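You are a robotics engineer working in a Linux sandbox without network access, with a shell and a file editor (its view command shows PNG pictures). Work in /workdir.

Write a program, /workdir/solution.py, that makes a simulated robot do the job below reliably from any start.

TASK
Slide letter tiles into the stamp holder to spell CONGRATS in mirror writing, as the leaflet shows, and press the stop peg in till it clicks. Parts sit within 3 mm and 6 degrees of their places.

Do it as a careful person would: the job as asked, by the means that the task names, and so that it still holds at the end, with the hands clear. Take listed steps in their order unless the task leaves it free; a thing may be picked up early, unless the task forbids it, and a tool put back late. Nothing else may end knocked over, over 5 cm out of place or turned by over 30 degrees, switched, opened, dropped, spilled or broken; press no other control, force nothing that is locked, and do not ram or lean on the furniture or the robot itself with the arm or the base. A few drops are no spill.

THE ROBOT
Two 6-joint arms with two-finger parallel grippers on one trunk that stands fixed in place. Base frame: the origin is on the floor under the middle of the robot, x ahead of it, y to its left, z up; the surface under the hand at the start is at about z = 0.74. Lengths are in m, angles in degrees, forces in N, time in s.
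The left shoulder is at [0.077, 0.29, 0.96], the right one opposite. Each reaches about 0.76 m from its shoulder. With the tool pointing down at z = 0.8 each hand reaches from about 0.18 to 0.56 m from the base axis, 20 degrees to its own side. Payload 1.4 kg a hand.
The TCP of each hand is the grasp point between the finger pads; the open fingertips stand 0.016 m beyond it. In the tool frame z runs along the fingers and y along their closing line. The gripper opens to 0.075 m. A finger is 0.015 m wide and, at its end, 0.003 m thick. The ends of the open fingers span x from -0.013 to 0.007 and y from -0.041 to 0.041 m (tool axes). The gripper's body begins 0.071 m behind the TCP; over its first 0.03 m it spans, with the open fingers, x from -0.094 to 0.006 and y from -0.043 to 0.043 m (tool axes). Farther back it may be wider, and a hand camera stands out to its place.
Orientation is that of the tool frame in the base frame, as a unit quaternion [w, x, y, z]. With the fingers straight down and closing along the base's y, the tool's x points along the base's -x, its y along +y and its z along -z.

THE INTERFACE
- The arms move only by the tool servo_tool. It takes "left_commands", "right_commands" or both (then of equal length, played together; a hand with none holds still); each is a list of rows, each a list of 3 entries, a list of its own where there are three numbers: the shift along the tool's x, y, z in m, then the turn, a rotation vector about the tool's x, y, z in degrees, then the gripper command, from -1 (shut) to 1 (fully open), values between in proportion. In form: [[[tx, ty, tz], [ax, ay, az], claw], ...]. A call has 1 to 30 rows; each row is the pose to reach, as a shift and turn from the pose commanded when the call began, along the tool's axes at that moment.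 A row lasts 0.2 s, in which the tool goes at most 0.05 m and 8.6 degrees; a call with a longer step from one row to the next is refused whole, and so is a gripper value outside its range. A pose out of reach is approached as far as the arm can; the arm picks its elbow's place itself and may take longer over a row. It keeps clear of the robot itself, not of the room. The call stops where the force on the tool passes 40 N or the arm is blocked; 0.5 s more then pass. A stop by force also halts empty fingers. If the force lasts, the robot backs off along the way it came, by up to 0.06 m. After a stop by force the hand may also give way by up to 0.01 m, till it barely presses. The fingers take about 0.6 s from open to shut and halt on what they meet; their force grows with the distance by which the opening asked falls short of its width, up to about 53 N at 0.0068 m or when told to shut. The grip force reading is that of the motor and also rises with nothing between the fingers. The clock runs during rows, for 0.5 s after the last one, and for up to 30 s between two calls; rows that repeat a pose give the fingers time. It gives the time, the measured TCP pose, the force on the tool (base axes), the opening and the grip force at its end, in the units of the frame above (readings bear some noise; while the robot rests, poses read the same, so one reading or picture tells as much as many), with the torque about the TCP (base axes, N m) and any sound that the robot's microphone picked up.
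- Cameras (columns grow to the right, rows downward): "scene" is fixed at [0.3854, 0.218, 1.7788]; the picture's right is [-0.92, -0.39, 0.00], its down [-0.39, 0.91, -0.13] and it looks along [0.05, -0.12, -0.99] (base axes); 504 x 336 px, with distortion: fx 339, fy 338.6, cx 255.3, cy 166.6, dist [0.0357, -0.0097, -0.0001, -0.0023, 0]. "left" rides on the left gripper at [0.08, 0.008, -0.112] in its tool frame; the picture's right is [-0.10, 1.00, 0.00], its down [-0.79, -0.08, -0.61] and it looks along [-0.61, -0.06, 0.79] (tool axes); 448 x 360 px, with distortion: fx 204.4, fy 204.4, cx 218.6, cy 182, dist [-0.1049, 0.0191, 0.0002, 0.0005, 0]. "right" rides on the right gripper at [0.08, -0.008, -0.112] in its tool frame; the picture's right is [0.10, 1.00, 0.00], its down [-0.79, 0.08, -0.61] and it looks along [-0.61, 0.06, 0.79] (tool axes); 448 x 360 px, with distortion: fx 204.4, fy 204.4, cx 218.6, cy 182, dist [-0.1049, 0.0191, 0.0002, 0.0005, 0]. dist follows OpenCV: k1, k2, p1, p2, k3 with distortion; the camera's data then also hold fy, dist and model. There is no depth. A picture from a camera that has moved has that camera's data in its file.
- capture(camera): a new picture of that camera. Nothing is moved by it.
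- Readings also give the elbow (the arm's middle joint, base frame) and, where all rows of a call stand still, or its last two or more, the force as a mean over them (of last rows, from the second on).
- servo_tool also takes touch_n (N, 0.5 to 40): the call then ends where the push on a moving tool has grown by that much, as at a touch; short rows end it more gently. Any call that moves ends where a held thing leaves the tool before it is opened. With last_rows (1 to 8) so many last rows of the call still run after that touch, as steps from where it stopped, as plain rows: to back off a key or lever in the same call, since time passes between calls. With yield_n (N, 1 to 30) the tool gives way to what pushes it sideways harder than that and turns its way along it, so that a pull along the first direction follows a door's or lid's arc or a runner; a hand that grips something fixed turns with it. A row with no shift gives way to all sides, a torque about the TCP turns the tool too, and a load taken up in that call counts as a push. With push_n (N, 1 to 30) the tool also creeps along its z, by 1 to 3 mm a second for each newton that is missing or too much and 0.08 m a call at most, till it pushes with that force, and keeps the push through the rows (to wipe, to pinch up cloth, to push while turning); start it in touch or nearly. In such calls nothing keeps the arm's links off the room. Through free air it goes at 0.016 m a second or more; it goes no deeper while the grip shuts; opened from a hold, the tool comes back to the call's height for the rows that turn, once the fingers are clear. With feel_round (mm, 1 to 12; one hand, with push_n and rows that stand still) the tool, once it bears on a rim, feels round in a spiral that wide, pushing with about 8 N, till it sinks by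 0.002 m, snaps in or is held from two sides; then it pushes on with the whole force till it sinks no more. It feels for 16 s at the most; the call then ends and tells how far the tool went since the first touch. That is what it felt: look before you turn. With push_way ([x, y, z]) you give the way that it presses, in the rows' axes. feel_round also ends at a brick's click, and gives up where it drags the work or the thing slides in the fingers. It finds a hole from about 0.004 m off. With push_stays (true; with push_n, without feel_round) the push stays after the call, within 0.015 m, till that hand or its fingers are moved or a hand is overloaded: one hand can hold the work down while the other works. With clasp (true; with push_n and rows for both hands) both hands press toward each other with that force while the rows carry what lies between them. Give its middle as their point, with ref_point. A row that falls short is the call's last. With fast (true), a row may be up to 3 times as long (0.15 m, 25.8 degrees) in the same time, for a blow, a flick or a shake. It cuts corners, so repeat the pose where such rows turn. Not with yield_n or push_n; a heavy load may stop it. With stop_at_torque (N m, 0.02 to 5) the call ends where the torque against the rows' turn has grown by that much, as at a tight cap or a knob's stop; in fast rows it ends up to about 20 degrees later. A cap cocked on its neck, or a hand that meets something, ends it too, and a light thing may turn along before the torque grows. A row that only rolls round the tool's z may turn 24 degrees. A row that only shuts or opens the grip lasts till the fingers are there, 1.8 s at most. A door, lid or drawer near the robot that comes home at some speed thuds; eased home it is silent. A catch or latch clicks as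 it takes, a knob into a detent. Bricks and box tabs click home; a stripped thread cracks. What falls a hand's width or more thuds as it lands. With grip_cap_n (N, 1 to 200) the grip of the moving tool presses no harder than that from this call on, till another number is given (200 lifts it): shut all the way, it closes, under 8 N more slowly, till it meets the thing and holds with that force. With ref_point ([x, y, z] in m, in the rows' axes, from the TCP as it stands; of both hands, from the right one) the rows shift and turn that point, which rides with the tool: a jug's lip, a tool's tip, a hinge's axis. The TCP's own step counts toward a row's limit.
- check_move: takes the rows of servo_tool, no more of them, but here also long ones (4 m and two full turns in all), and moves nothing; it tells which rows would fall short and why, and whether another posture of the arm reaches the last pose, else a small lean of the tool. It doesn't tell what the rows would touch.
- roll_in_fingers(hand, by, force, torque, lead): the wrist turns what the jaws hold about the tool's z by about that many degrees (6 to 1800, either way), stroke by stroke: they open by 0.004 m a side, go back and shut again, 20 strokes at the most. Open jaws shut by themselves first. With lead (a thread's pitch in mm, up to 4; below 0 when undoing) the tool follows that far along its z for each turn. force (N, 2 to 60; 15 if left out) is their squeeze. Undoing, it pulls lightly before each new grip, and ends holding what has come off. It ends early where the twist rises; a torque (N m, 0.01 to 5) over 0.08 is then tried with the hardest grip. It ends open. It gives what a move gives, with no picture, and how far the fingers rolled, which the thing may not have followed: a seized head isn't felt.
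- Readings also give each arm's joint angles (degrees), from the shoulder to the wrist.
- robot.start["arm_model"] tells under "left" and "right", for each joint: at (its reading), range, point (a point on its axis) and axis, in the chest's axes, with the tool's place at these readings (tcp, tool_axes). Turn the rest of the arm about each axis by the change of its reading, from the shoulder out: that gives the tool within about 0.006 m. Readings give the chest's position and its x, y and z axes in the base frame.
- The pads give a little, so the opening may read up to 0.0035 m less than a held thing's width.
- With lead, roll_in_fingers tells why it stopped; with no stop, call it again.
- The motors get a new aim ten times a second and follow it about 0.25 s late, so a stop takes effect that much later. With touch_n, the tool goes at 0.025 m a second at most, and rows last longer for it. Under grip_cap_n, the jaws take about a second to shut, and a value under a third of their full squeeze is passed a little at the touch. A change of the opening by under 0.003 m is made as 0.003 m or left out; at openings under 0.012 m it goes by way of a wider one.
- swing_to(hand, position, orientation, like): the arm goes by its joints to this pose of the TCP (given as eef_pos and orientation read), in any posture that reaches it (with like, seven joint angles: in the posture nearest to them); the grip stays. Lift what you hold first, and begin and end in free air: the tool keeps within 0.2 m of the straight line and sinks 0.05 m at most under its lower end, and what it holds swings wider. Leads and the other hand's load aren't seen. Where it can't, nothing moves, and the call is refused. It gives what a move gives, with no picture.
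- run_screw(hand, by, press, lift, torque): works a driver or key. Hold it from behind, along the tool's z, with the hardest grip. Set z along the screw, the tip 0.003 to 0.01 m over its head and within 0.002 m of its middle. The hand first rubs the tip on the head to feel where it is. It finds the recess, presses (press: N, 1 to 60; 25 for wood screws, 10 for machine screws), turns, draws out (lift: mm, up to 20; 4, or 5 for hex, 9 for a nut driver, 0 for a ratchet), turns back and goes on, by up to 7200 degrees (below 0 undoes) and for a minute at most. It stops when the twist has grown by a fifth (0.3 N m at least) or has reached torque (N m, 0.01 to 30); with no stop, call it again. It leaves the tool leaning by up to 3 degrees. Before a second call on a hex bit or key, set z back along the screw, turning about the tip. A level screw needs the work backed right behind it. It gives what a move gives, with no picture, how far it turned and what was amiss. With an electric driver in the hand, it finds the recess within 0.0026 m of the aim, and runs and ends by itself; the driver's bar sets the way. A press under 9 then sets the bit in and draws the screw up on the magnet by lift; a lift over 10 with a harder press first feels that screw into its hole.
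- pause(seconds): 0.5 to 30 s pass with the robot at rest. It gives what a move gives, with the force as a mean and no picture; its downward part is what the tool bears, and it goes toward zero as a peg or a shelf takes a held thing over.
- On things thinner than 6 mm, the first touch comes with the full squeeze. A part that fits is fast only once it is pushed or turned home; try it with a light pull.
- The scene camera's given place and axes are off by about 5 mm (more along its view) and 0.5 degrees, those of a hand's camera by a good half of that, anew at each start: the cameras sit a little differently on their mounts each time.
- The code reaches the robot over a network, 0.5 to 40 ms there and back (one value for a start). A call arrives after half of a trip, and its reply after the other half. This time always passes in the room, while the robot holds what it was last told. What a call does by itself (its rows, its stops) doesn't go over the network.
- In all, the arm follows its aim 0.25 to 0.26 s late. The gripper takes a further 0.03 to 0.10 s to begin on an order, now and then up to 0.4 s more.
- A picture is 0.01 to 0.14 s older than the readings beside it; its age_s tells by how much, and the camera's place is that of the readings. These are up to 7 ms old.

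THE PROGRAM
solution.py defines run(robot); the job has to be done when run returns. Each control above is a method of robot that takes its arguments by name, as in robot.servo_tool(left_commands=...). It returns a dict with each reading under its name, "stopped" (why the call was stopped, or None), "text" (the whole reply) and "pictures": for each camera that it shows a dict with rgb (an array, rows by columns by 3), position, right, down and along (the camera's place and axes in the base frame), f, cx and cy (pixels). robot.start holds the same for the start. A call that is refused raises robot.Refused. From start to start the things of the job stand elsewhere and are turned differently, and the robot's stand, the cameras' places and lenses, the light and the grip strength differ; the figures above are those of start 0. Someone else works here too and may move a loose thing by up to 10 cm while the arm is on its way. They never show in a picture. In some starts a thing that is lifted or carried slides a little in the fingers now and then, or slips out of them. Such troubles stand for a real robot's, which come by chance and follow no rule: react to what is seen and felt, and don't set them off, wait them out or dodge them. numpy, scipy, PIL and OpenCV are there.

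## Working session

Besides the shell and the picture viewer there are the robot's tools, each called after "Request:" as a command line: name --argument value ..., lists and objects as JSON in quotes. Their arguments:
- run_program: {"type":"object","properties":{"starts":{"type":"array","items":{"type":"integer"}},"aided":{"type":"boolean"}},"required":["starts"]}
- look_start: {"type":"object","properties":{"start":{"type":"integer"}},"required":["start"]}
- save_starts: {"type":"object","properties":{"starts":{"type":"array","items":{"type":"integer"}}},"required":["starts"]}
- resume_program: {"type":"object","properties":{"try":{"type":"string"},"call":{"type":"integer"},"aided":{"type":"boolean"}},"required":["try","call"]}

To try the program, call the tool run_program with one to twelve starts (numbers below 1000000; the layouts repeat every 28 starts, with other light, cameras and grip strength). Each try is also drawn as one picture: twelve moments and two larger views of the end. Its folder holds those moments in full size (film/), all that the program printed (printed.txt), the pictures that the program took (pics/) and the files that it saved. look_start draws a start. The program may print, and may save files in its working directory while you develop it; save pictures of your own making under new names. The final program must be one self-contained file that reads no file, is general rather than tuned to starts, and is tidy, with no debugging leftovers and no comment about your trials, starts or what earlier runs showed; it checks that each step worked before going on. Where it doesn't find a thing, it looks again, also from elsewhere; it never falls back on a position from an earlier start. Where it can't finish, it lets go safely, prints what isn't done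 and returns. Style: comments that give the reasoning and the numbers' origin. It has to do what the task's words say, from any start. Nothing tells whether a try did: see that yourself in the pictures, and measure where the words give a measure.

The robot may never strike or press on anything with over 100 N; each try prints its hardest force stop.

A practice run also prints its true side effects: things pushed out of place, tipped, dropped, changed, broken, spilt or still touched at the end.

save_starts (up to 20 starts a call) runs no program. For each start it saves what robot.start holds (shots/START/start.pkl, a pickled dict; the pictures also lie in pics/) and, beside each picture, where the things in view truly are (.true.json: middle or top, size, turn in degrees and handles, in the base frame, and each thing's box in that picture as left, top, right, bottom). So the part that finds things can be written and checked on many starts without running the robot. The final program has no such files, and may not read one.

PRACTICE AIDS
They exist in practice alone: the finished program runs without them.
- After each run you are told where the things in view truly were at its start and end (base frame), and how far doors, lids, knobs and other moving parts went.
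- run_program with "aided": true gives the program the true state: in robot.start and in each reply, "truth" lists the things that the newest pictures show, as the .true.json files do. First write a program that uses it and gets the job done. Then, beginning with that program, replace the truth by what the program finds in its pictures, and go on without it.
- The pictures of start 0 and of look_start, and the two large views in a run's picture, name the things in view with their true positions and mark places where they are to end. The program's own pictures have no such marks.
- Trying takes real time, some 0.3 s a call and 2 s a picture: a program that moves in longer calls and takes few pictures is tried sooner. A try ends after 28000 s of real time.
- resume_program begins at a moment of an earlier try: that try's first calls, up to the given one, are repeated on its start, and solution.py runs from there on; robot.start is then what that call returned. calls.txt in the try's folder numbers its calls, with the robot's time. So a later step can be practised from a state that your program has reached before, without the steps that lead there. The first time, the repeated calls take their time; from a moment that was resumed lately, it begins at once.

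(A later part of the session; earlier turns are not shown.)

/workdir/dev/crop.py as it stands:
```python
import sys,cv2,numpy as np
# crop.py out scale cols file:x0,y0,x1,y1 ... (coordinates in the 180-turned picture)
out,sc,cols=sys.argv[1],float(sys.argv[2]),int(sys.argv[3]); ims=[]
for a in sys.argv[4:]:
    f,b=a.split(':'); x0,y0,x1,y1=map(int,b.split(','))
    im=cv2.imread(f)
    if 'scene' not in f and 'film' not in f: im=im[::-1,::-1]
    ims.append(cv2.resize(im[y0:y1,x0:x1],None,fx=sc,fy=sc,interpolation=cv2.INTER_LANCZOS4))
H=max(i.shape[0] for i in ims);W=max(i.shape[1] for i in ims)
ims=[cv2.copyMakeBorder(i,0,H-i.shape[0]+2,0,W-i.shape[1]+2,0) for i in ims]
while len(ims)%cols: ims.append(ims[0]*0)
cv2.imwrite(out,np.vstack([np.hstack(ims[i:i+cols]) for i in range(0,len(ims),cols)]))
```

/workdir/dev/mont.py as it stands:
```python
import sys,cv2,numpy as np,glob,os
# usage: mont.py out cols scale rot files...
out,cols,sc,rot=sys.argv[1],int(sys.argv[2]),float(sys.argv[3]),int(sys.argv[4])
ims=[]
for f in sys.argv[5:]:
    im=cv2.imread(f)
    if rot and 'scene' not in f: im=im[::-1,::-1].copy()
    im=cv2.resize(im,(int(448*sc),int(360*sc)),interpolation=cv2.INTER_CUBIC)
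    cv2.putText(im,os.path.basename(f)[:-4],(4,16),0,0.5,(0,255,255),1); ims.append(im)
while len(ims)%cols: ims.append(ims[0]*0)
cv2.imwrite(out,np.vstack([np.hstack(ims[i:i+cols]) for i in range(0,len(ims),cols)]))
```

```bash
cd /workdir; cat > dev/kin.py <<'E'
import numpy as np
from scipy.spatial.transform import Rotation as Ro
def qR(q): return Ro.from_quat([q[1],q[2],q[3],q[0]]).as_matrix()
def Rq(R):
    q=Ro.from_matrix(R).as_quat(); return [float(q[3]),float(q[0]),float(q[1]),float(q[2])]
def rot(ax,a): return Ro.from_euler(ax,a,degrees=True).as_matrix()
SG={'left':-1,'right':1}
BASE={'left':np.array([.06,.3,.96]),'right':np.array([.06,-.3,.96])}
TCP=np.array([.044,0,.1663]); L1=.264; L2=np.hypot(.245,.06); A2=np.degrees(np.arctan2(.06,.245)); L3=.074
LO=np.array([-148,-88,2,-88,-88,-118.]); HI=np.array([148,118,175,88,88,118.])
def toq(n,j): s=SG[n]; return np.array([s*j[0],j[1],j[3],j[4],s*(j[5]-90),s*j[6]])
def fromq(n,q): s=SG[n]; return [float(v) for v in (s*q[0],q[1],0,q[2],q[3],s*q[4]+90,s*q[5])]
def fk(n,q):
    a=np.radians([q[1],q[1]+q[2]-A2,q[1]+q[2]+q[3]]); L=np.array([L1,L2,L3])
    Z=rot('z',q[0]); W=BASE[n]+Z@np.array([.02+L@np.sin(a),0,L@np.cos(a)])
    R=Z@rot('y',np.degrees(a[2]))@rot('x',q[4])@rot('z',q[5])
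    return W+R@TCP,R
def ik(n,p,R):
    W=np.asarray(p)-R@TCP-BASE[n]; psi=np.degrees(np.arctan2(W[1],W[0])); M=rot('z',-psi)@R
    be=-np.degrees(np.arcsin(M[1,2])); a=np.degrees(np.arctan2(M[0,2],M[2,2]))%360; ga=np.degrees(np.arctan2(M[1,0],M[1,1]))
    r=np.hypot(W[0],W[1])-.02-L3*np.sin(np.radians(a)); z=W[2]-L3*np.cos(np.radians(a))
    c=(r*r+z*z-L1*L1-L2*L2)/(2*L1*L2)
    if abs(c)>1: return None
    e=np.arccos(c); q2=np.degrees(np.arctan2(r,z)-np.arctan2(L2*np.sin(e),L1+L2*c)); q3=np.degrees(e)+A2
    return np.array([psi,q2,q3,a-q2-q3,be,ga])
def ok(q): return q is not None and (q>LO).all() and (q<HI).all()
def down(yaw,pitch=0,side=0): return rot('z',yaw)@rot('y',-pitch)@rot('x',side)@np.diag([-1.,1,-1])
class Arm:
    def __init__(s,robot,name,log):
        s.r=robot; s.n=name; s.last=robot.start; s.log=log
        s.p=np.array(robot.start[name+'_eef_pos']); s.R=qR(robot.start[name+'_orientation']); s.g=1
    @property
    def q(s): return ik(s.n,s.p,s.R)
    def meas(s): return np.array(s.last[s.n+'_eef_pos']),qR(s.last[s.n+'_orientation'])
    def qm(s): return ik(s.n,*s.meas())
    def play(s,poses,g=None,**kw):
        g=s.g if g is None else g
        for k in range(0,len(poses),30):
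            ch=poses[k:k+30]
            rows=[[(s.R.T@(p-s.p)).tolist(),Ro.from_matrix(s.R.T@R).as_rotvec(degrees=True).tolist(),g] for p,R in ch]
            r=s.r.servo_tool(**{s.n+'_commands':rows},**kw)
            s.p,s.R=ch[-1]; s.g=g; s.last=r
            s.log.append(dict(arm=s.n,kind='move',cmd=(s.p,s.R),qc=s.q,qm=s.qm(),r=r,g=g))
            if r['stopped']: print('STOP',r['stopped']); break
        return r
    def goq(s,q,g=None,hold=0,**kw):
        q0=s.q; q=np.array(q,float); assert ok(q),q; n=1
        while True:
            P=[fk(s.n,q0+(q-q0)*i/n) for i in range(n+1)]
            if all(np.linalg.norm(a[0]-b[0])<.04 and Ro.from_matrix(a[1].T@b[1]).magnitude()<np.radians(8) for a,b in zip(P,P[1:])): break
            n+=1
        return s.play(P[1:]+[P[-1]]*hold,g,**kw)
    def go(s,p,R,**kw): return s.goq(ik(s.n,np.array(p,float),R),**kw)
    def line(s,p,R=None,g=None,hold=0,step=.04,**kw):
        R=s.R if R is None else R; p=np.array(p,float); assert ok(ik(s.n,p,R)),ik(s.n,p,R)
        rv=Ro.from_matrix(s.R.T@R).as_rotvec(); n=int(max(np.linalg.norm(p-s.p)/step,np.linalg.norm(rv)/np.radians(8),1)+.999)
        P=[(s.p+(p-s.p)*i/n,s.R@Ro.from_rotvec(rv*i/n).as_matrix()) for i in range(1,n+1)]
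        return s.play(P+[P[-1]]*hold,g,**kw)
    def swing(s,p,R):
        r=s.r.swing_to(hand=s.n,position=[float(v) for v in p],orientation=Rq(R),like=fromq(s.n,ik(s.n,np.array(p),R)))
        s.p=np.array(p,float); s.R=R; s.last=r
        s.log.append(dict(arm=s.n,kind='swing',cmd=(s.p,s.R),qc=s.q,qm=s.qm(),r=r,g=s.g)); return r
    def cap(s,c=None):
        r=s.r.capture(camera=c or s.n); s.log.append(dict(arm=s.n,kind='cap',cam=c or s.n,cmd=(s.p,s.R),qc=s.q,qm=s.qm(),r=r,last=s.last,g=s.g)); return r
if __name__=='__main__':
    import pickle
    for s in (0,1,2,8):
        d=pickle.load(open(f'/workdir/shots/{s}/start.pkl','rb'))
        for n in SG:
            m=d['arm_model'][n]; q=toq(n,m['at']); p,R=fk(n,q)
            print((p-m['tcp']-[0,0,.96]).round(5),np.abs(R.T-m['tool_axes']).max().round(4),(ik(n,p,R)-q).round(4),(ik(n,np.array(d[n+'_eef_pos']),qR(d[n+'_orientation']))-q).round(2))
E
python3 dev/kin.py
cat > solution.py <<'E'
import sys,pickle; sys.path.insert(0,'/workdir/dev')
from kin import *
np.set_printoptions(suppress=True,precision=2,linewidth=200)
def run(robot):
    log=[]; A=Arm(robot,'right',log)
    r=A.swing([0.38,-0.12,0.88],down(20,10)); print(r['time'],A.qm()-A.q, A.meas()[0]*1000)
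    r=A.play([(A.p,A.R)]*5); print(r['time'],A.qm()-A.q, A.meas()[0]*1000)
    r=robot.pause(seconds=5); A.last=r; print(r['time'],A.qm()-A.q, A.meas()[0]*1000)
    q0=A.q
    for sg in (1,-1,1):
      for k in range(10):
        r=A.goq(A.q+sg*np.array([.15,.15,-.15,.4,.4,.4])); print(r['time'],A.q-q0,A.qm()-q0,A.qm()-A.q,r['right_contact_force'])
    for k in range(6):
        r=A.goq(A.q+(-1)**(k+1)*np.array([4,3,-3,5,5,5])); print(r['time'],A.qm()-A.q,r['right_contact_force'])
        r=A.play([(A.p,A.R)]*3); print('   ',A.qm()-A.q,r['right_contact_force'])
    print(robot.check_move(right_commands=[[[-.3,0,0],[0,0,0],1]]))
    print(robot.check_move(right_commands=[[[0,0,0.01],[0,0,0],1]]))
    r=A.swing(A.p+[0,0,.005],A.R); print(r['time'],A.qm()-A.q, A.meas()[0]*1000)
    r=A.swing(A.p+[0,0,-.005],A.R); print(r['time'],A.qm()-A.q, A.meas()[0]*1000)
    print(r['text'])
    pickle.dump(log,open('log.pkl','wb'))
E
```

```text
[-1.e-05  1.e-05 -1.e-05] 0.0001 [ 0.  0. -0. -0.  0.  0.] [-0.04  0.07 -0.03 -0.01 -0.06 -0.01]
[-0.e+00 -5.e-05  2.e-05] 0.0001 [0. 0. 0. 0. 0. 0.] [ 0.02  0.07 -0.09  0.08  0.01  0.05]
[ 3.e-05  3.e-05 -8.e-05] 0.0001 [ 0.  0.  0. -0.  0.  0.] [ 0.01 -0.09  0.09 -0.09 -0.    0.01]
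[ 6.e-05 -4.e-05  2.e-05] 0.0001 [ 0. -0.  0. -0.  0.  0.] [ 0.02  0.07 -0.05  0.06  0.    0.09]
[-0.e+00  4.e-05  1.e-05] 0.0002 [-0. -0. -0.  0. -0. -0.] [ 0.    0.07 -0.05  0.03 -0.   -0.04]
[-1.e-05 -1.e-05 -5.e-05] 0.0001 [ 0. -0.  0. -0. -0.  0.] [-0.06 -0.1   0.1  -0.11 -0.02 -0.02]
[-5.e-05 -1.e-05 -4.e-05] 0.0001 [ 0. -0.  0. -0.  0.  0.] [-0.01  0.04 -0.07  0.07  0.01  0.06]
[-5.e-05 -3.e-05 -3.e-05] 0.0001 [ 0. -0.  0. -0.  0.  0.] [-0.01  0.06 -0.09  0.09  0.03  0.07]
```

Request:
run_program --starts '[8]'

```text
start 8: the program ran to its end; ended at 43 s after 49 calls; force stops 0; side effects: none; picture: runs/005_start8/film.png
truly, at the start (base frame, m): stamp holder middle [0.431, 0.024, 0.751], turned 159.0 degrees; letter s tile middle [0.572, -0.061, 0.752], turned -135.0 degrees; letter t tile middle [0.344, -0.12, 0.752], turned 137.0 degrees; letter a tile middle [0.409, -0.11, 0.752], turned 58.0 degrees; letter r tile middle [0.492, -0.136, 0.752], turned -55.0 degrees; letter g tile middle [0.176, -0.238, 0.752], turned -37.0 degrees; letter n tile middle [0.249, -0.291, 0.752], turned 56.0 degrees; letter o tile middle [0.608, 0.007, 0.752], turned -119.0 degrees; letter c tile middle [0.606, 0.14, 0.752], turned 45.0 degrees; teal stop peg middle [0.24, -0.086, 0.761], turned 117.0 degrees; letter y tile middle [0.368, -0.205, 0.752], turned -119.0 degrees; peg block middle [0.24, -0.086, 0.747], turned -153.0 degrees; stamp leaflet middle [0.608, -0.233, 0.873], turned -133.0 degrees; red velvet bar middle [0.152, -0.4, 0.753], turned -126.0 degrees; letter e tile middle [0.552, 0.078, 0.752], turned -144.0 degrees
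truly, at the end (base frame, m): stamp holder middle [0.431, 0.024, 0.751], turned 159.0 degrees; letter s tile middle [0.572, -0.061, 0.752], turned -135.0 degrees; letter t tile middle [0.344, -0.12, 0.752], turned 137.0 degrees; letter a tile middle [0.409, -0.11, 0.752], turned 58.0 degrees; letter r tile middle [0.492, -0.136, 0.752], turned -55.0 degrees; letter g tile middle [0.176, -0.238, 0.752], turned -37.0 degrees; letter n tile middle [0.249, -0.291, 0.752], turned 56.0 degrees; letter o tile middle [0.608, 0.007, 0.752], turned -119.0 degrees; letter c tile middle [0.606, 0.14, 0.752], turned 45.0 degrees; teal stop peg middle [0.24, -0.086, 0.761], turned 117.0 degrees; letter y tile middle [0.368, -0.205, 0.752], turned -119.0 degrees; peg block middle [0.24, -0.086, 0.747], turned -153.0 degrees; stamp leaflet middle [0.608, -0.233, 0.873], turned -133.0 degrees; letter e tile middle [0.552, 0.078, 0.752], turned -144.0 degrees; red velvet bar middle [0.152, -0.4, 0.753], turned -126.0 degrees
0.68 -0.8 ] [-1.6, -1.9, -0.3]
28.4 [ 1.2  1.2 -1.2  3.2  3.2  3.2] [ 0.83  0.4  -0.75  2.48  2.32  2.23] [-0.37 -0.8   0.45 -0.72 -0.88 -0.97] [-1.9, -1.4, -0.8]
29.4 [ 1.35  1.35 -1.35  3.6   3.6   3.6 ] [ 0.91  0.36 -0.65  2.61  2.78  2.65] [-0.44 -0.99  0.7  -0.99 -0.82 -0.95] [-1.9, -3.2, 0.0]
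30.1 [ 1.5  1.5 -1.5  4.   4.   4. ] [ 1.13  0.34 -0.67  3.13  3.39  3.19] [-0.37 -1.16  0.83 -0.87 -0.61 -0.81] [-2.7, -2.1, -0.7]
30.8 [ 0.26  1.72 -0.63  1.25  1.77  1.76] [3.7, 1.7, 1.0]
    [ 0.06  1.77 -0.67  0.84  0.83  0.71] [2.7, 1.8, 0.4]
32.7 [-0.17 -1.26  1.7  -1.77 -1.59 -1.71] [-4.1, -1.6, -0.2]
    [-0.08 -1.17  1.52 -1.04 -0.92 -0.93] [-3.7, -2.4, 0.7]
34.5 [ 0.36  1.77 -1.19  1.29  1.8   1.61] [4.5, 1.8, 0.6]
    [ 0.26  1.67 -1.02  0.64  1.08  0.97] [2.9, 2.3, 0.0]
36.4 [ 0.   -1.11  1.13 -1.36 -1.31 -1.44] [-3.1, -1.0, -0.7]
    [ 0.06 -1.11  1.03 -0.58 -0.53 -0.71] [-3.1, -2.5, -0.8]
38.2 [ 0.27  1.72 -1.69  1.81  1.69  1.66] [4.4, 2.0, -0.8]
    [ 0.19  1.65 -1.05  0.64  0.95  0.8 ] [3.9, 2.4, -0.4]
40.1 [-0.14 -1.25  1.41 -1.41 -1.39 -1.8 ] [-4.0, -2.2, -0.6]
    [-0.06 -1.22  1.28 -0.67 -0.7  -0.92] [-3.1, -2.8, -1.0]
{'stopped': None, 'text': 'right hand would fall short: row 1 (row 1: joint 4 at its end (1 is at the shoulder); short by 0.165 m and 0.0 degrees; no clear posture reaches the last pose from here)', 'right hand would fall short': 'row 1 (row 1: joint 4 at its end (1 is at the shoulder); short by 0.165 m and 0.0 degrees; no clear posture reaches the last pose from here)', 'pictures': {}}
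{'stopped': None, 'text': 'every row is in reach', 'every row is in reach': '', 'pictures': {}}
42.0 [-0.01 -0.91  1.62 -1.21 -0.74 -0.98] [ 367.7 -124.5  881.4]
42.7 [-0.11 -1.21  0.88 -0.07 -0.78 -0.85] [ 367.6 -125.   881.4]
time: 42.7
left_eef_pos: [0.2807, 0.4305, 0.9612]
left_orientation: [-0.009, -0.004, 1.0, 0.0]
left_contact_force: [-0.3, -0.8, 0.6]
left_wrist_torque: [0.02, 0.0, -0.02]
left_grip_width: 0.075
left_gripper_force: 0.2
left_joint angles: [-26.0, 6.0, 0.0, 102.7, 72.1, 90.5, -25.5]
left_elbow: [0.1028, 0.321, 1.2229]
right_eef_pos: [0.3676, -0.125, 0.8814]
right_orientation: [0.066, -0.157, 0.985, -0.019]
right_contact_force: [-2.0, -2.3, -0.7]
right_wrist_torque: [0.03, 0.0, 0.07]
right_grip_width: 0.075
right_gripper_force: 0.0
right_joint angles: [30.4, 24.6, 0.0, 96.5, 52.7, 94.8, 12.0]
right_elbow: [0.172, -0.2341, 1.2]
chest position: [-0.0, 0.0, 0.96]
chest axes: [[1.0, 0.0, 0.0], [0.0, 1.0, 0.0], [0.0, 0.0, 1.0]]
```

```bash
cd /workdir; head -36 runs/005_start8/printed.txt
```

```text
0.9 [ 0.17  0.08 -0.76  3.86 -1.22  1.49] [ 366.6 -120.9  883.3]
2.5 [ 0.15 -0.01 -0.61  0.79 -0.81  0.81] [ 378.2 -116.5  882.7]
8.0 [ 0.1  -0.03 -0.51  0.71 -0.81  0.87] [ 378.2 -116.8  882.4]
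8.7 [ 0.15  0.15 -0.15  0.4   0.4   0.4 ] [ 0.16  0.02 -0.58  0.7  -0.55  0.8 ] [ 0.01 -0.13 -0.43  0.3  -0.95  0.4 ] [1.5, 0.2, 1.1]
9.4 [ 0.3  0.3 -0.3  0.8  0.8  0.8] [ 0.14  0.05 -0.62  0.73 -0.43  0.99] [-0.16 -0.25 -0.32 -0.07 -1.23  0.19] [0.4, 0.0, 1.1]
10.2 [ 0.45  0.45 -0.45  1.2   1.2   1.2 ] [ 0.36 -0.   -0.5   0.65  0.2   0.93] [-0.09 -0.45 -0.05 -0.55 -1.   -0.27] [-0.6, -0.3, 0.4]
11.0 [ 0.6  0.6 -0.6  1.6  1.6  1.6] [ 0.41  0.15 -0.67  0.94  0.61  1.07] [-0.19 -0.45 -0.07 -0.66 -0.99 -0.53] [-0.9, -0.8, -1.2]
11.7 [ 0.75  0.75 -0.75  2.    2.    2.  ] [ 0.45  0.09 -0.6   1.16  1.27  1.17] [-0.3  -0.66  0.15 -0.84 -0.73 -0.83] [-1.6, -1.0, -0.3]
12.4 [ 0.9  0.9 -0.9  2.4  2.4  2.4] [ 0.51  0.07 -0.57  1.72  1.85  1.67] [-0.39 -0.83  0.33 -0.68 -0.55 -0.73] [-3.7, -2.7, -0.5]
13.2 [ 1.05  1.05 -1.05  2.8   2.8   2.8 ] [ 0.58  0.12 -0.63  2.    1.89  1.77] [-0.47 -0.93  0.42 -0.8  -0.91 -1.03] [-1.5, -2.4, 0.5]
13.9 [ 1.2  1.2 -1.2  3.2  3.2  3.2] [ 0.66  0.3  -0.62  2.63  2.11  2.21] [-0.54 -0.9   0.58 -0.57 -1.09 -0.99] [-3.8, -2.6, -0.6]
14.6 [ 1.35  1.35 -1.35  3.6   3.6   3.6 ] [ 0.97  0.31 -0.66  3.04  2.78  2.83] [-0.38 -1.04  0.69 -0.56 -0.82 -0.77] [-3.0, -2.8, -0.2]
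15.3 [ 1.5  1.5 -1.5  4.   4.   4. ] [ 1.18  0.33 -0.69  3.23  3.23  3.02] [-0.32 -1.17  0.81 -0.77 -0.77 -0.98] [-1.2, -2.9, -0.1]
16.1 [ 1.35  1.35 -1.35  3.6   3.6   3.6 ] [ 1.21  0.35 -0.74  3.31  3.34  3.05] [-0.14 -1.    0.61 -0.29 -0.26 -0.55] [-1.7, -1.6, 0.1]
16.8 [ 1.2  1.2 -1.2  3.2  3.2  3.2] [ 1.21  0.37 -0.75  3.29  3.34  3.04] [ 0.01 -0.83  0.45  0.09  0.14 -0.16] [-2.1, -1.1, -0.7]
17.5 [ 1.05  1.05 -1.05  2.8   2.8   2.8 ] [ 1.11  0.42 -0.83  3.37  3.18  2.96] [ 0.06 -0.63  0.22  0.57  0.38  0.16] [-1.4, -1.3, 0.5]
18.2 [ 0.9  0.9 -0.9  2.4  2.4  2.4] [ 0.94  0.36 -0.69  3.25  3.06  2.91] [ 0.04 -0.54  0.21  0.85  0.66  0.51] [-1.9, -1.3, -0.5]
19.0 [ 0.75  0.75 -0.75  2.    2.    2.  ] [ 0.88  0.25 -0.58  2.87  2.71  2.86] [ 0.13 -0.5   0.17  0.87  0.71  0.86] [-1.5, -0.2, -0.3]
19.7 [ 0.6  0.6 -0.6  1.6  1.6  1.6] [ 0.83  0.36 -0.75  2.8   2.36  2.49] [ 0.23 -0.24 -0.15  1.2   0.76  0.89] [-2.1, -1.0, -0.2]
20.4 [ 0.45  0.45 -0.45  1.2   1.2   1.2 ] [ 0.83  0.3  -0.64  2.07  1.85  2.14] [ 0.38 -0.15 -0.19  0.87  0.65  0.94] [-0.7, 1.8, 0.6]
21.1 [ 0.3  0.3 -0.3  0.8  0.8  0.8] [ 0.58  0.33 -0.66  1.61  1.33  1.56] [ 0.28  0.03 -0.36  0.81  0.53  0.76] [-0.3, 0.3, 0.1]
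21.9 [ 0.15  0.15 -0.15  0.4   0.4   0.4 ] [ 0.63  0.27 -0.68  1.08  1.31  1.48] [ 0.48  0.12 -0.53  0.68  0.91  1.08] [1.7, 2.4, 0.9]
22.6 [ 0. -0.  0. -0. -0.  0.] [ 0.44  0.2  -0.54  0.46  0.83  0.95] [ 0.44  0.2  -0.54  0.46  0.83  0.95] [2.6, 2.2, 0.2]
23.3 [ 0.15  0.15 -0.15  0.4   0.4   0.4 ] [ 0.44  0.23 -0.55  0.45  0.82  0.84] [ 0.29  0.08 -0.4   0.05  0.42  0.44] [0.3, 1.2, 0.6]
24.1 [ 0.3  0.3 -0.3  0.8  0.8  0.8] [ 0.47  0.34 -0.71  0.65  0.9   0.98] [ 0.17  0.04 -0.41 -0.15  0.1   0.18] [0.3, 1.0, 0.6]
24.8 [ 0.45  0.45 -0.45  1.2   1.2   1.2 ] [ 0.44  0.34 -0.69  0.73  0.86  0.96] [-0.01 -0.11 -0.24 -0.47 -0.34 -0.24] [-1.2, -0.1, 0.6]
25.5 [ 0.6  0.6 -0.6  1.6  1.6  1.6] [ 0.62  0.2  -0.48  0.6   1.03  1.01] [ 0.02 -0.4   0.12 -1.   -0.57 -0.59] [1.2, 1.1, 0.5]
26.2 [ 0.75  0.75 -0.75  2.    2.    2.  ] [ 0.73  0.3  -0.69  1.12  1.14  1.11] [-0.02 -0.45  0.06 -0.88 -0.86 -0.89] [-0.4, -0.2, 0.7]
27.0 [ 0.9  0.9 -0.9  2.4  2.4  2.4] [ 0.74  0.36 -0.73  1.65  1.32  1.27] [-0.16 -0.54  0.17 -0.75 -1.08 -1.13] [-0.7, -1.1, 0.5]
27.7 [ 1.05  1.05 -1.05  2.8   2.8   2.8 ] [ 0.82  0.37 -0.7   2.26  2.12  2.  ] [-0.23 -0.68  0.35 -0.54 -0.68 -0.8 ] [-1.6, -1.9, -0.3]
28.4 [ 1.2  1.2 -1.2  3.2  3.2  3.2] [ 0.83  0.4  -0.75  2.48  2.32  2.23] [-0.37 -0.8   0.45 -0.72 -0.88 -0.97] [-1.9, -1.4, -0.8]
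29.4 [ 1.35  1.35 -1.35  3.6   3.6   3.6 ] [ 0.91  0.36 -0.65  2.61  2.78  2.65] [-0.44 -0.99  0.7  -0.99 -0.82 -0.95] [-1.9, -3.2, 0.0]
30.1 [ 1.5  1.5 -1.5  4.   4.   4. ] [ 1.13  0.34 -0.67  3.13  3.39  3.19] [-0.37 -1.16  0.83 -0.87 -0.61 -0.81] [-2.7, -2.1, -0.7]
30.8 [ 0.26  1.72 -0.63  1.25  1.77  1.76] [3.7, 1.7, 1.0]
    [ 0.06  1.77 -0.67  0.84  0.83  0.71] [2.7, 1.8, 0.4]
32.7 [-0.17 -1.26  1.7  -1.77 -1.59 -1.71] [-4.1, -1.6, -0.2]
```

```bash
cd /workdir; cat > solution.py <<'E'
import sys,pickle; sys.path.insert(0,'/workdir/dev')
from kin import *
np.set_printoptions(suppress=True,precision=2,linewidth=200)
CAM={'left':np.array([.08,.008,-.112]),'right':np.array([.08,-.008,-.112])}
def run(robot):
    log=[]; A=Arm(robot,'right',log); B=Arm(robot,'left',log)
    def view(A,p,R,g=None):
        q=ik(A.n,np.array(p),R)
        if not ok(q): print('no',p,q); return
        A.goq(q,g=g,hold=2); A.cap()
    A.go([0.36,-0.12,0.9],down(0,10))
    # leaflet
    for p in ([.43,-.17,1.0],[.47,-.1,1.0],[.47,-.1,1.07],[.43,-.19,1.07]): view(A,p,down(-43,25),g=-1)
    A.go([0.36,-0.12,0.9],down(0,10))
    # the open end
    for p,yaw,pi in (([.36,.05,.83],-21,0),([.39,.04,.79],-21,0),([.39,.04,.79],-21,25),([.39,.04,.80],-21,42),([.36,.05,.80],-21,42),([.40,.07,.80],20,25),([.38,.10,.80],69,0),([.38,.11,.795],69,25),([.37,.10,.80],69,42),([.43,.08,.80],69,42),([.52,.04,.80],69,35),([.51,.03,.84],69,20),([.43,.04,.88],69,10)):
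        view(A,p,down(yaw,pi))
    # tiles and peg from near
    for p,yaw,pi in (([.40,-.05,.80],47,35),([.42,-.06,.80],47,42),([.46,-.06,.80],58,25),([.45,-.04,.79],58,0),([.40,-.06,.79],47,0),([.29,-.04,.81],47,0),([.30,-.03,.81],47,25)):
        view(A,p,down(yaw,pi))
    A.go([0.3,-0.1,0.93],down(0,0)); A.go([0.26,-0.4,0.98],down(-20,0))
    B.go([0.32,0.2,0.93],down(0,0))
    for p,yaw,pi in (([.35,.03,.83],-21,0),([.33,.0,.79],-111,0),([.33,.0,.80],-111,25),([.33,.01,.80],-111,42),([.42,-.03,.80],-111,25),([.47,-.03,.81],-80,25),([.50,0,.80],-21,35),([.55,-.02,.80],-21,42),([.60,.05,.80],-21,42),([.62,.12,.80],-21,42),([.5,.1,.86],-21,20)):
        view(B,p,down(yaw,pi),g=-1)
    pickle.dump(log,open('log.pkl','wb'))
E
```

```text
(no output)
```

Request:
run_program --starts '[8]' --aided true

```text
start 8: the program ran to its end; ended at 62 s after 65 calls; force stops 0; side effects: none; picture: runs/006_start8/film.png
truly, at the start (base frame, m): stamp holder middle [0.431, 0.024, 0.751], turned 159.0 degrees; letter s tile middle [0.572, -0.061, 0.752], turned -135.0 degrees; letter t tile middle [0.344, -0.12, 0.752], turned 137.0 degrees; letter a tile middle [0.409, -0.11, 0.752], turned 58.0 degrees; letter r tile middle [0.492, -0.136, 0.752], turned -55.0 degrees; letter g tile middle [0.176, -0.238, 0.752], turned -37.0 degrees; letter n tile middle [0.249, -0.291, 0.752], turned 56.0 degrees; letter o tile middle [0.608, 0.007, 0.752], turned -119.0 degrees; letter c tile middle [0.606, 0.14, 0.752], turned 45.0 degrees; teal stop peg middle [0.24, -0.086, 0.761], turned 117.0 degrees; letter y tile middle [0.368, -0.205, 0.752], turned -119.0 degrees; peg block middle [0.24, -0.086, 0.747], turned -153.0 degrees; stamp leaflet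 middle [0.608, -0.233, 0.873], turned -133.0 degrees; red velvet bar middle [0.152, -0.4, 0.753], turned -126.0 degrees; letter e tile middle [0.552, 0.078, 0.752], turned -144.0 degrees
truly, at the end (base frame, m): stamp holder middle [0.431, 0.024, 0.751], turned 159.0 degrees; letter s tile middle [0.572, -0.061, 0.752], turned -135.0 degrees; letter t tile middle [0.344, -0.12, 0.752], turned 137.0 degrees; letter a tile middle [0.409, -0.11, 0.752], turned 58.0 degrees; letter r tile middle [0.492, -0.136, 0.752], turned -55.0 degrees; letter g tile middle [0.176, -0.238, 0.752], turned -37.0 degrees; letter n tile middle [0.249, -0.291, 0.752], turned 56.0 degrees; letter o tile middle [0.608, 0.007, 0.752], turned -119.0 degrees; letter c tile middle [0.606, 0.14, 0.752], turned 45.0 degrees; teal stop peg middle [0.24, -0.086, 0.761], turned 117.0 degrees; letter e tile middle [0.552, 0.078, 0.752], turned -144.0 degrees; red velvet bar middle [0.152, -0.4, 0.753], turned -126.0 degrees; letter y tile middle [0.368, -0.205, 0.752], turned -119.0 degrees; peg block middle [0.24, -0.086, 0.747], turned -153.0 degrees; stamp leaflet middle [0.608, -0.233, 0.873], turned -133.0 degrees; pink box inner wall middle [-0.02, -0.501, 0.741], turned to -0.0 degrees (shut 90.0, open 0.0)
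truly, parts that move: pink box inner wall turns from 90 (shut) to 0 (open) degrees: -0 at the start, -0 to -0 on the way, -0 at the end; pink box wall top turns from 90 (shut) to 0 (open) degrees: -0 at the start, -0 to -0 on the way, -0 at the end
no [0.47, -0.1, 1.0] [29.65 43.06 39.86 89.16 23.79 70.98]
no [0.47, -0.1, 1.07] None
no [0.43, -0.19, 1.07] [20.6  24.74 52.65 90.89 22.24 61.29]
no [0.38, 0.1, 0.8] None
no [0.51, 0.03, 0.84] None
```

```bash
cd /workdir; ls runs/006_start8/pics/*.png | wc -l; python3 dev/mont.py dev/m.png 5 0.9 1 $(ls runs/006_start8/pics/0*_right.png runs/006_start8/pics/0*_left.png | grep -v 000_)
```

```text
33
```

View /workdir/dev/m.png

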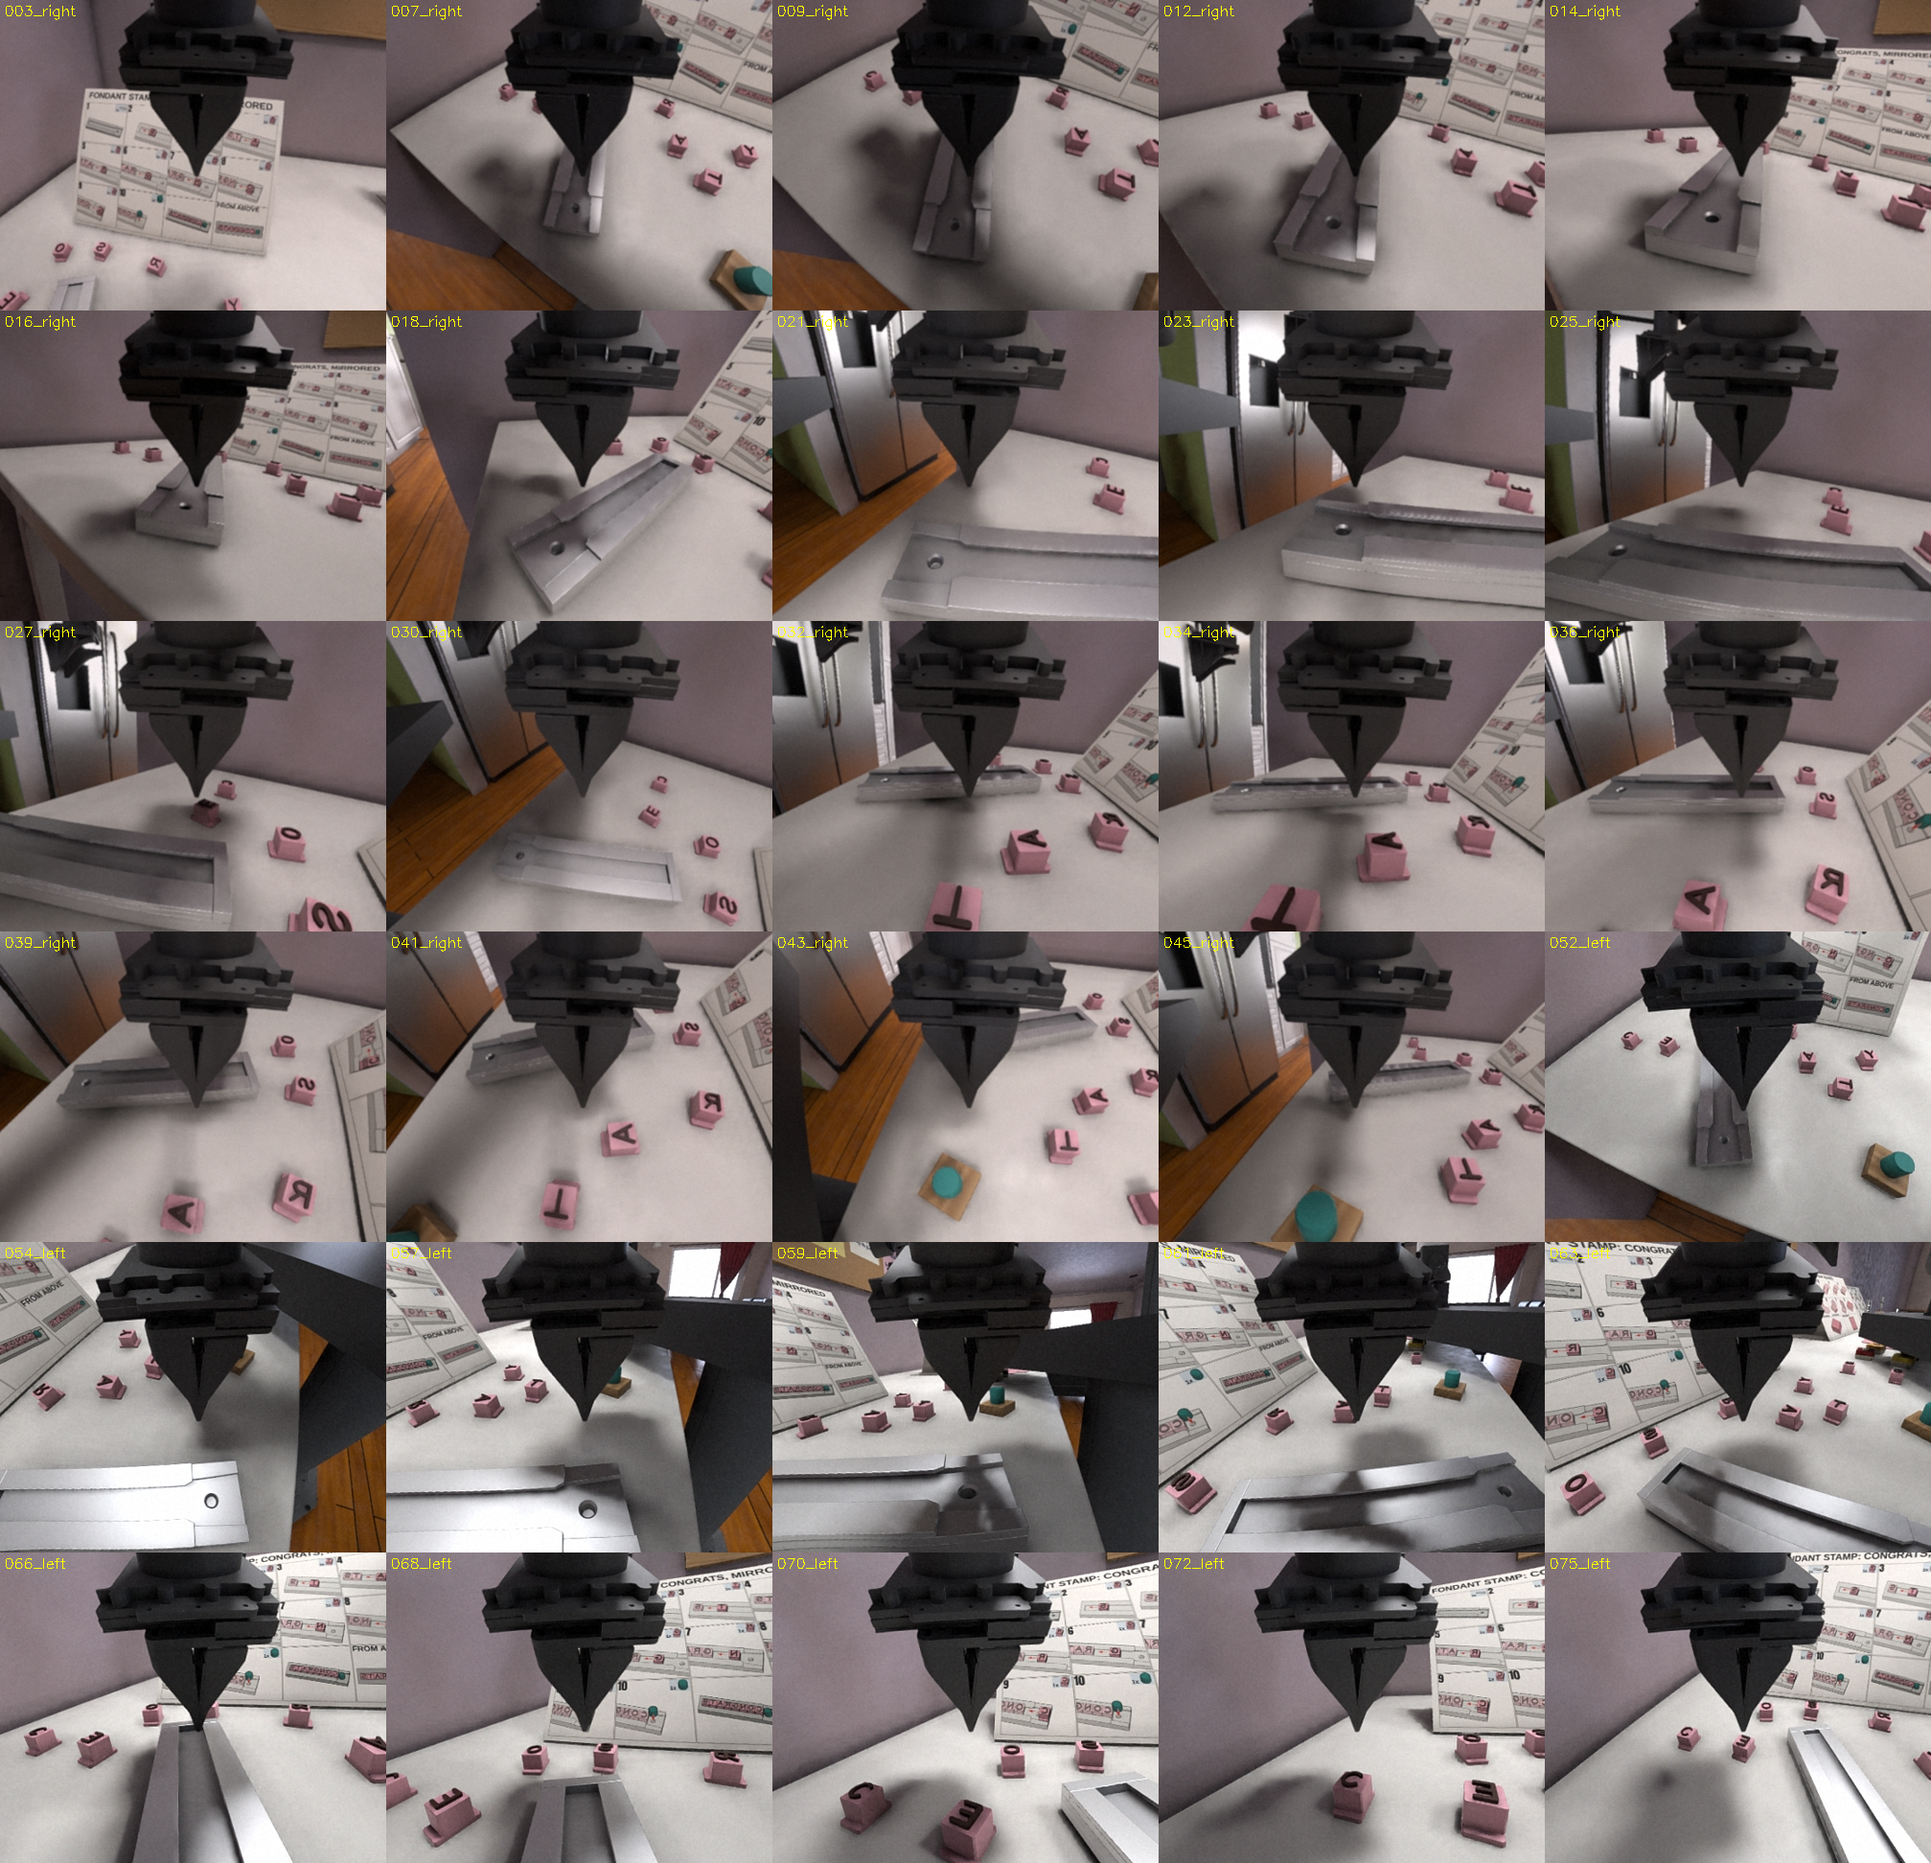

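```bash
cd /workdir; P=runs/006_start8/pics; python3 dev/crop.py dev/m.png 4.5 2 $P/014_right.png:100,190,280,330 $P/057_left.png:140,240,320,360 $P/023_right.png:130,200,310,340 $P/034_right.png:210,200,390,340 $P/072_left.png:200,220,400,360 $P/059_left.png:140,150,320,290
```

```text
(no output)
```

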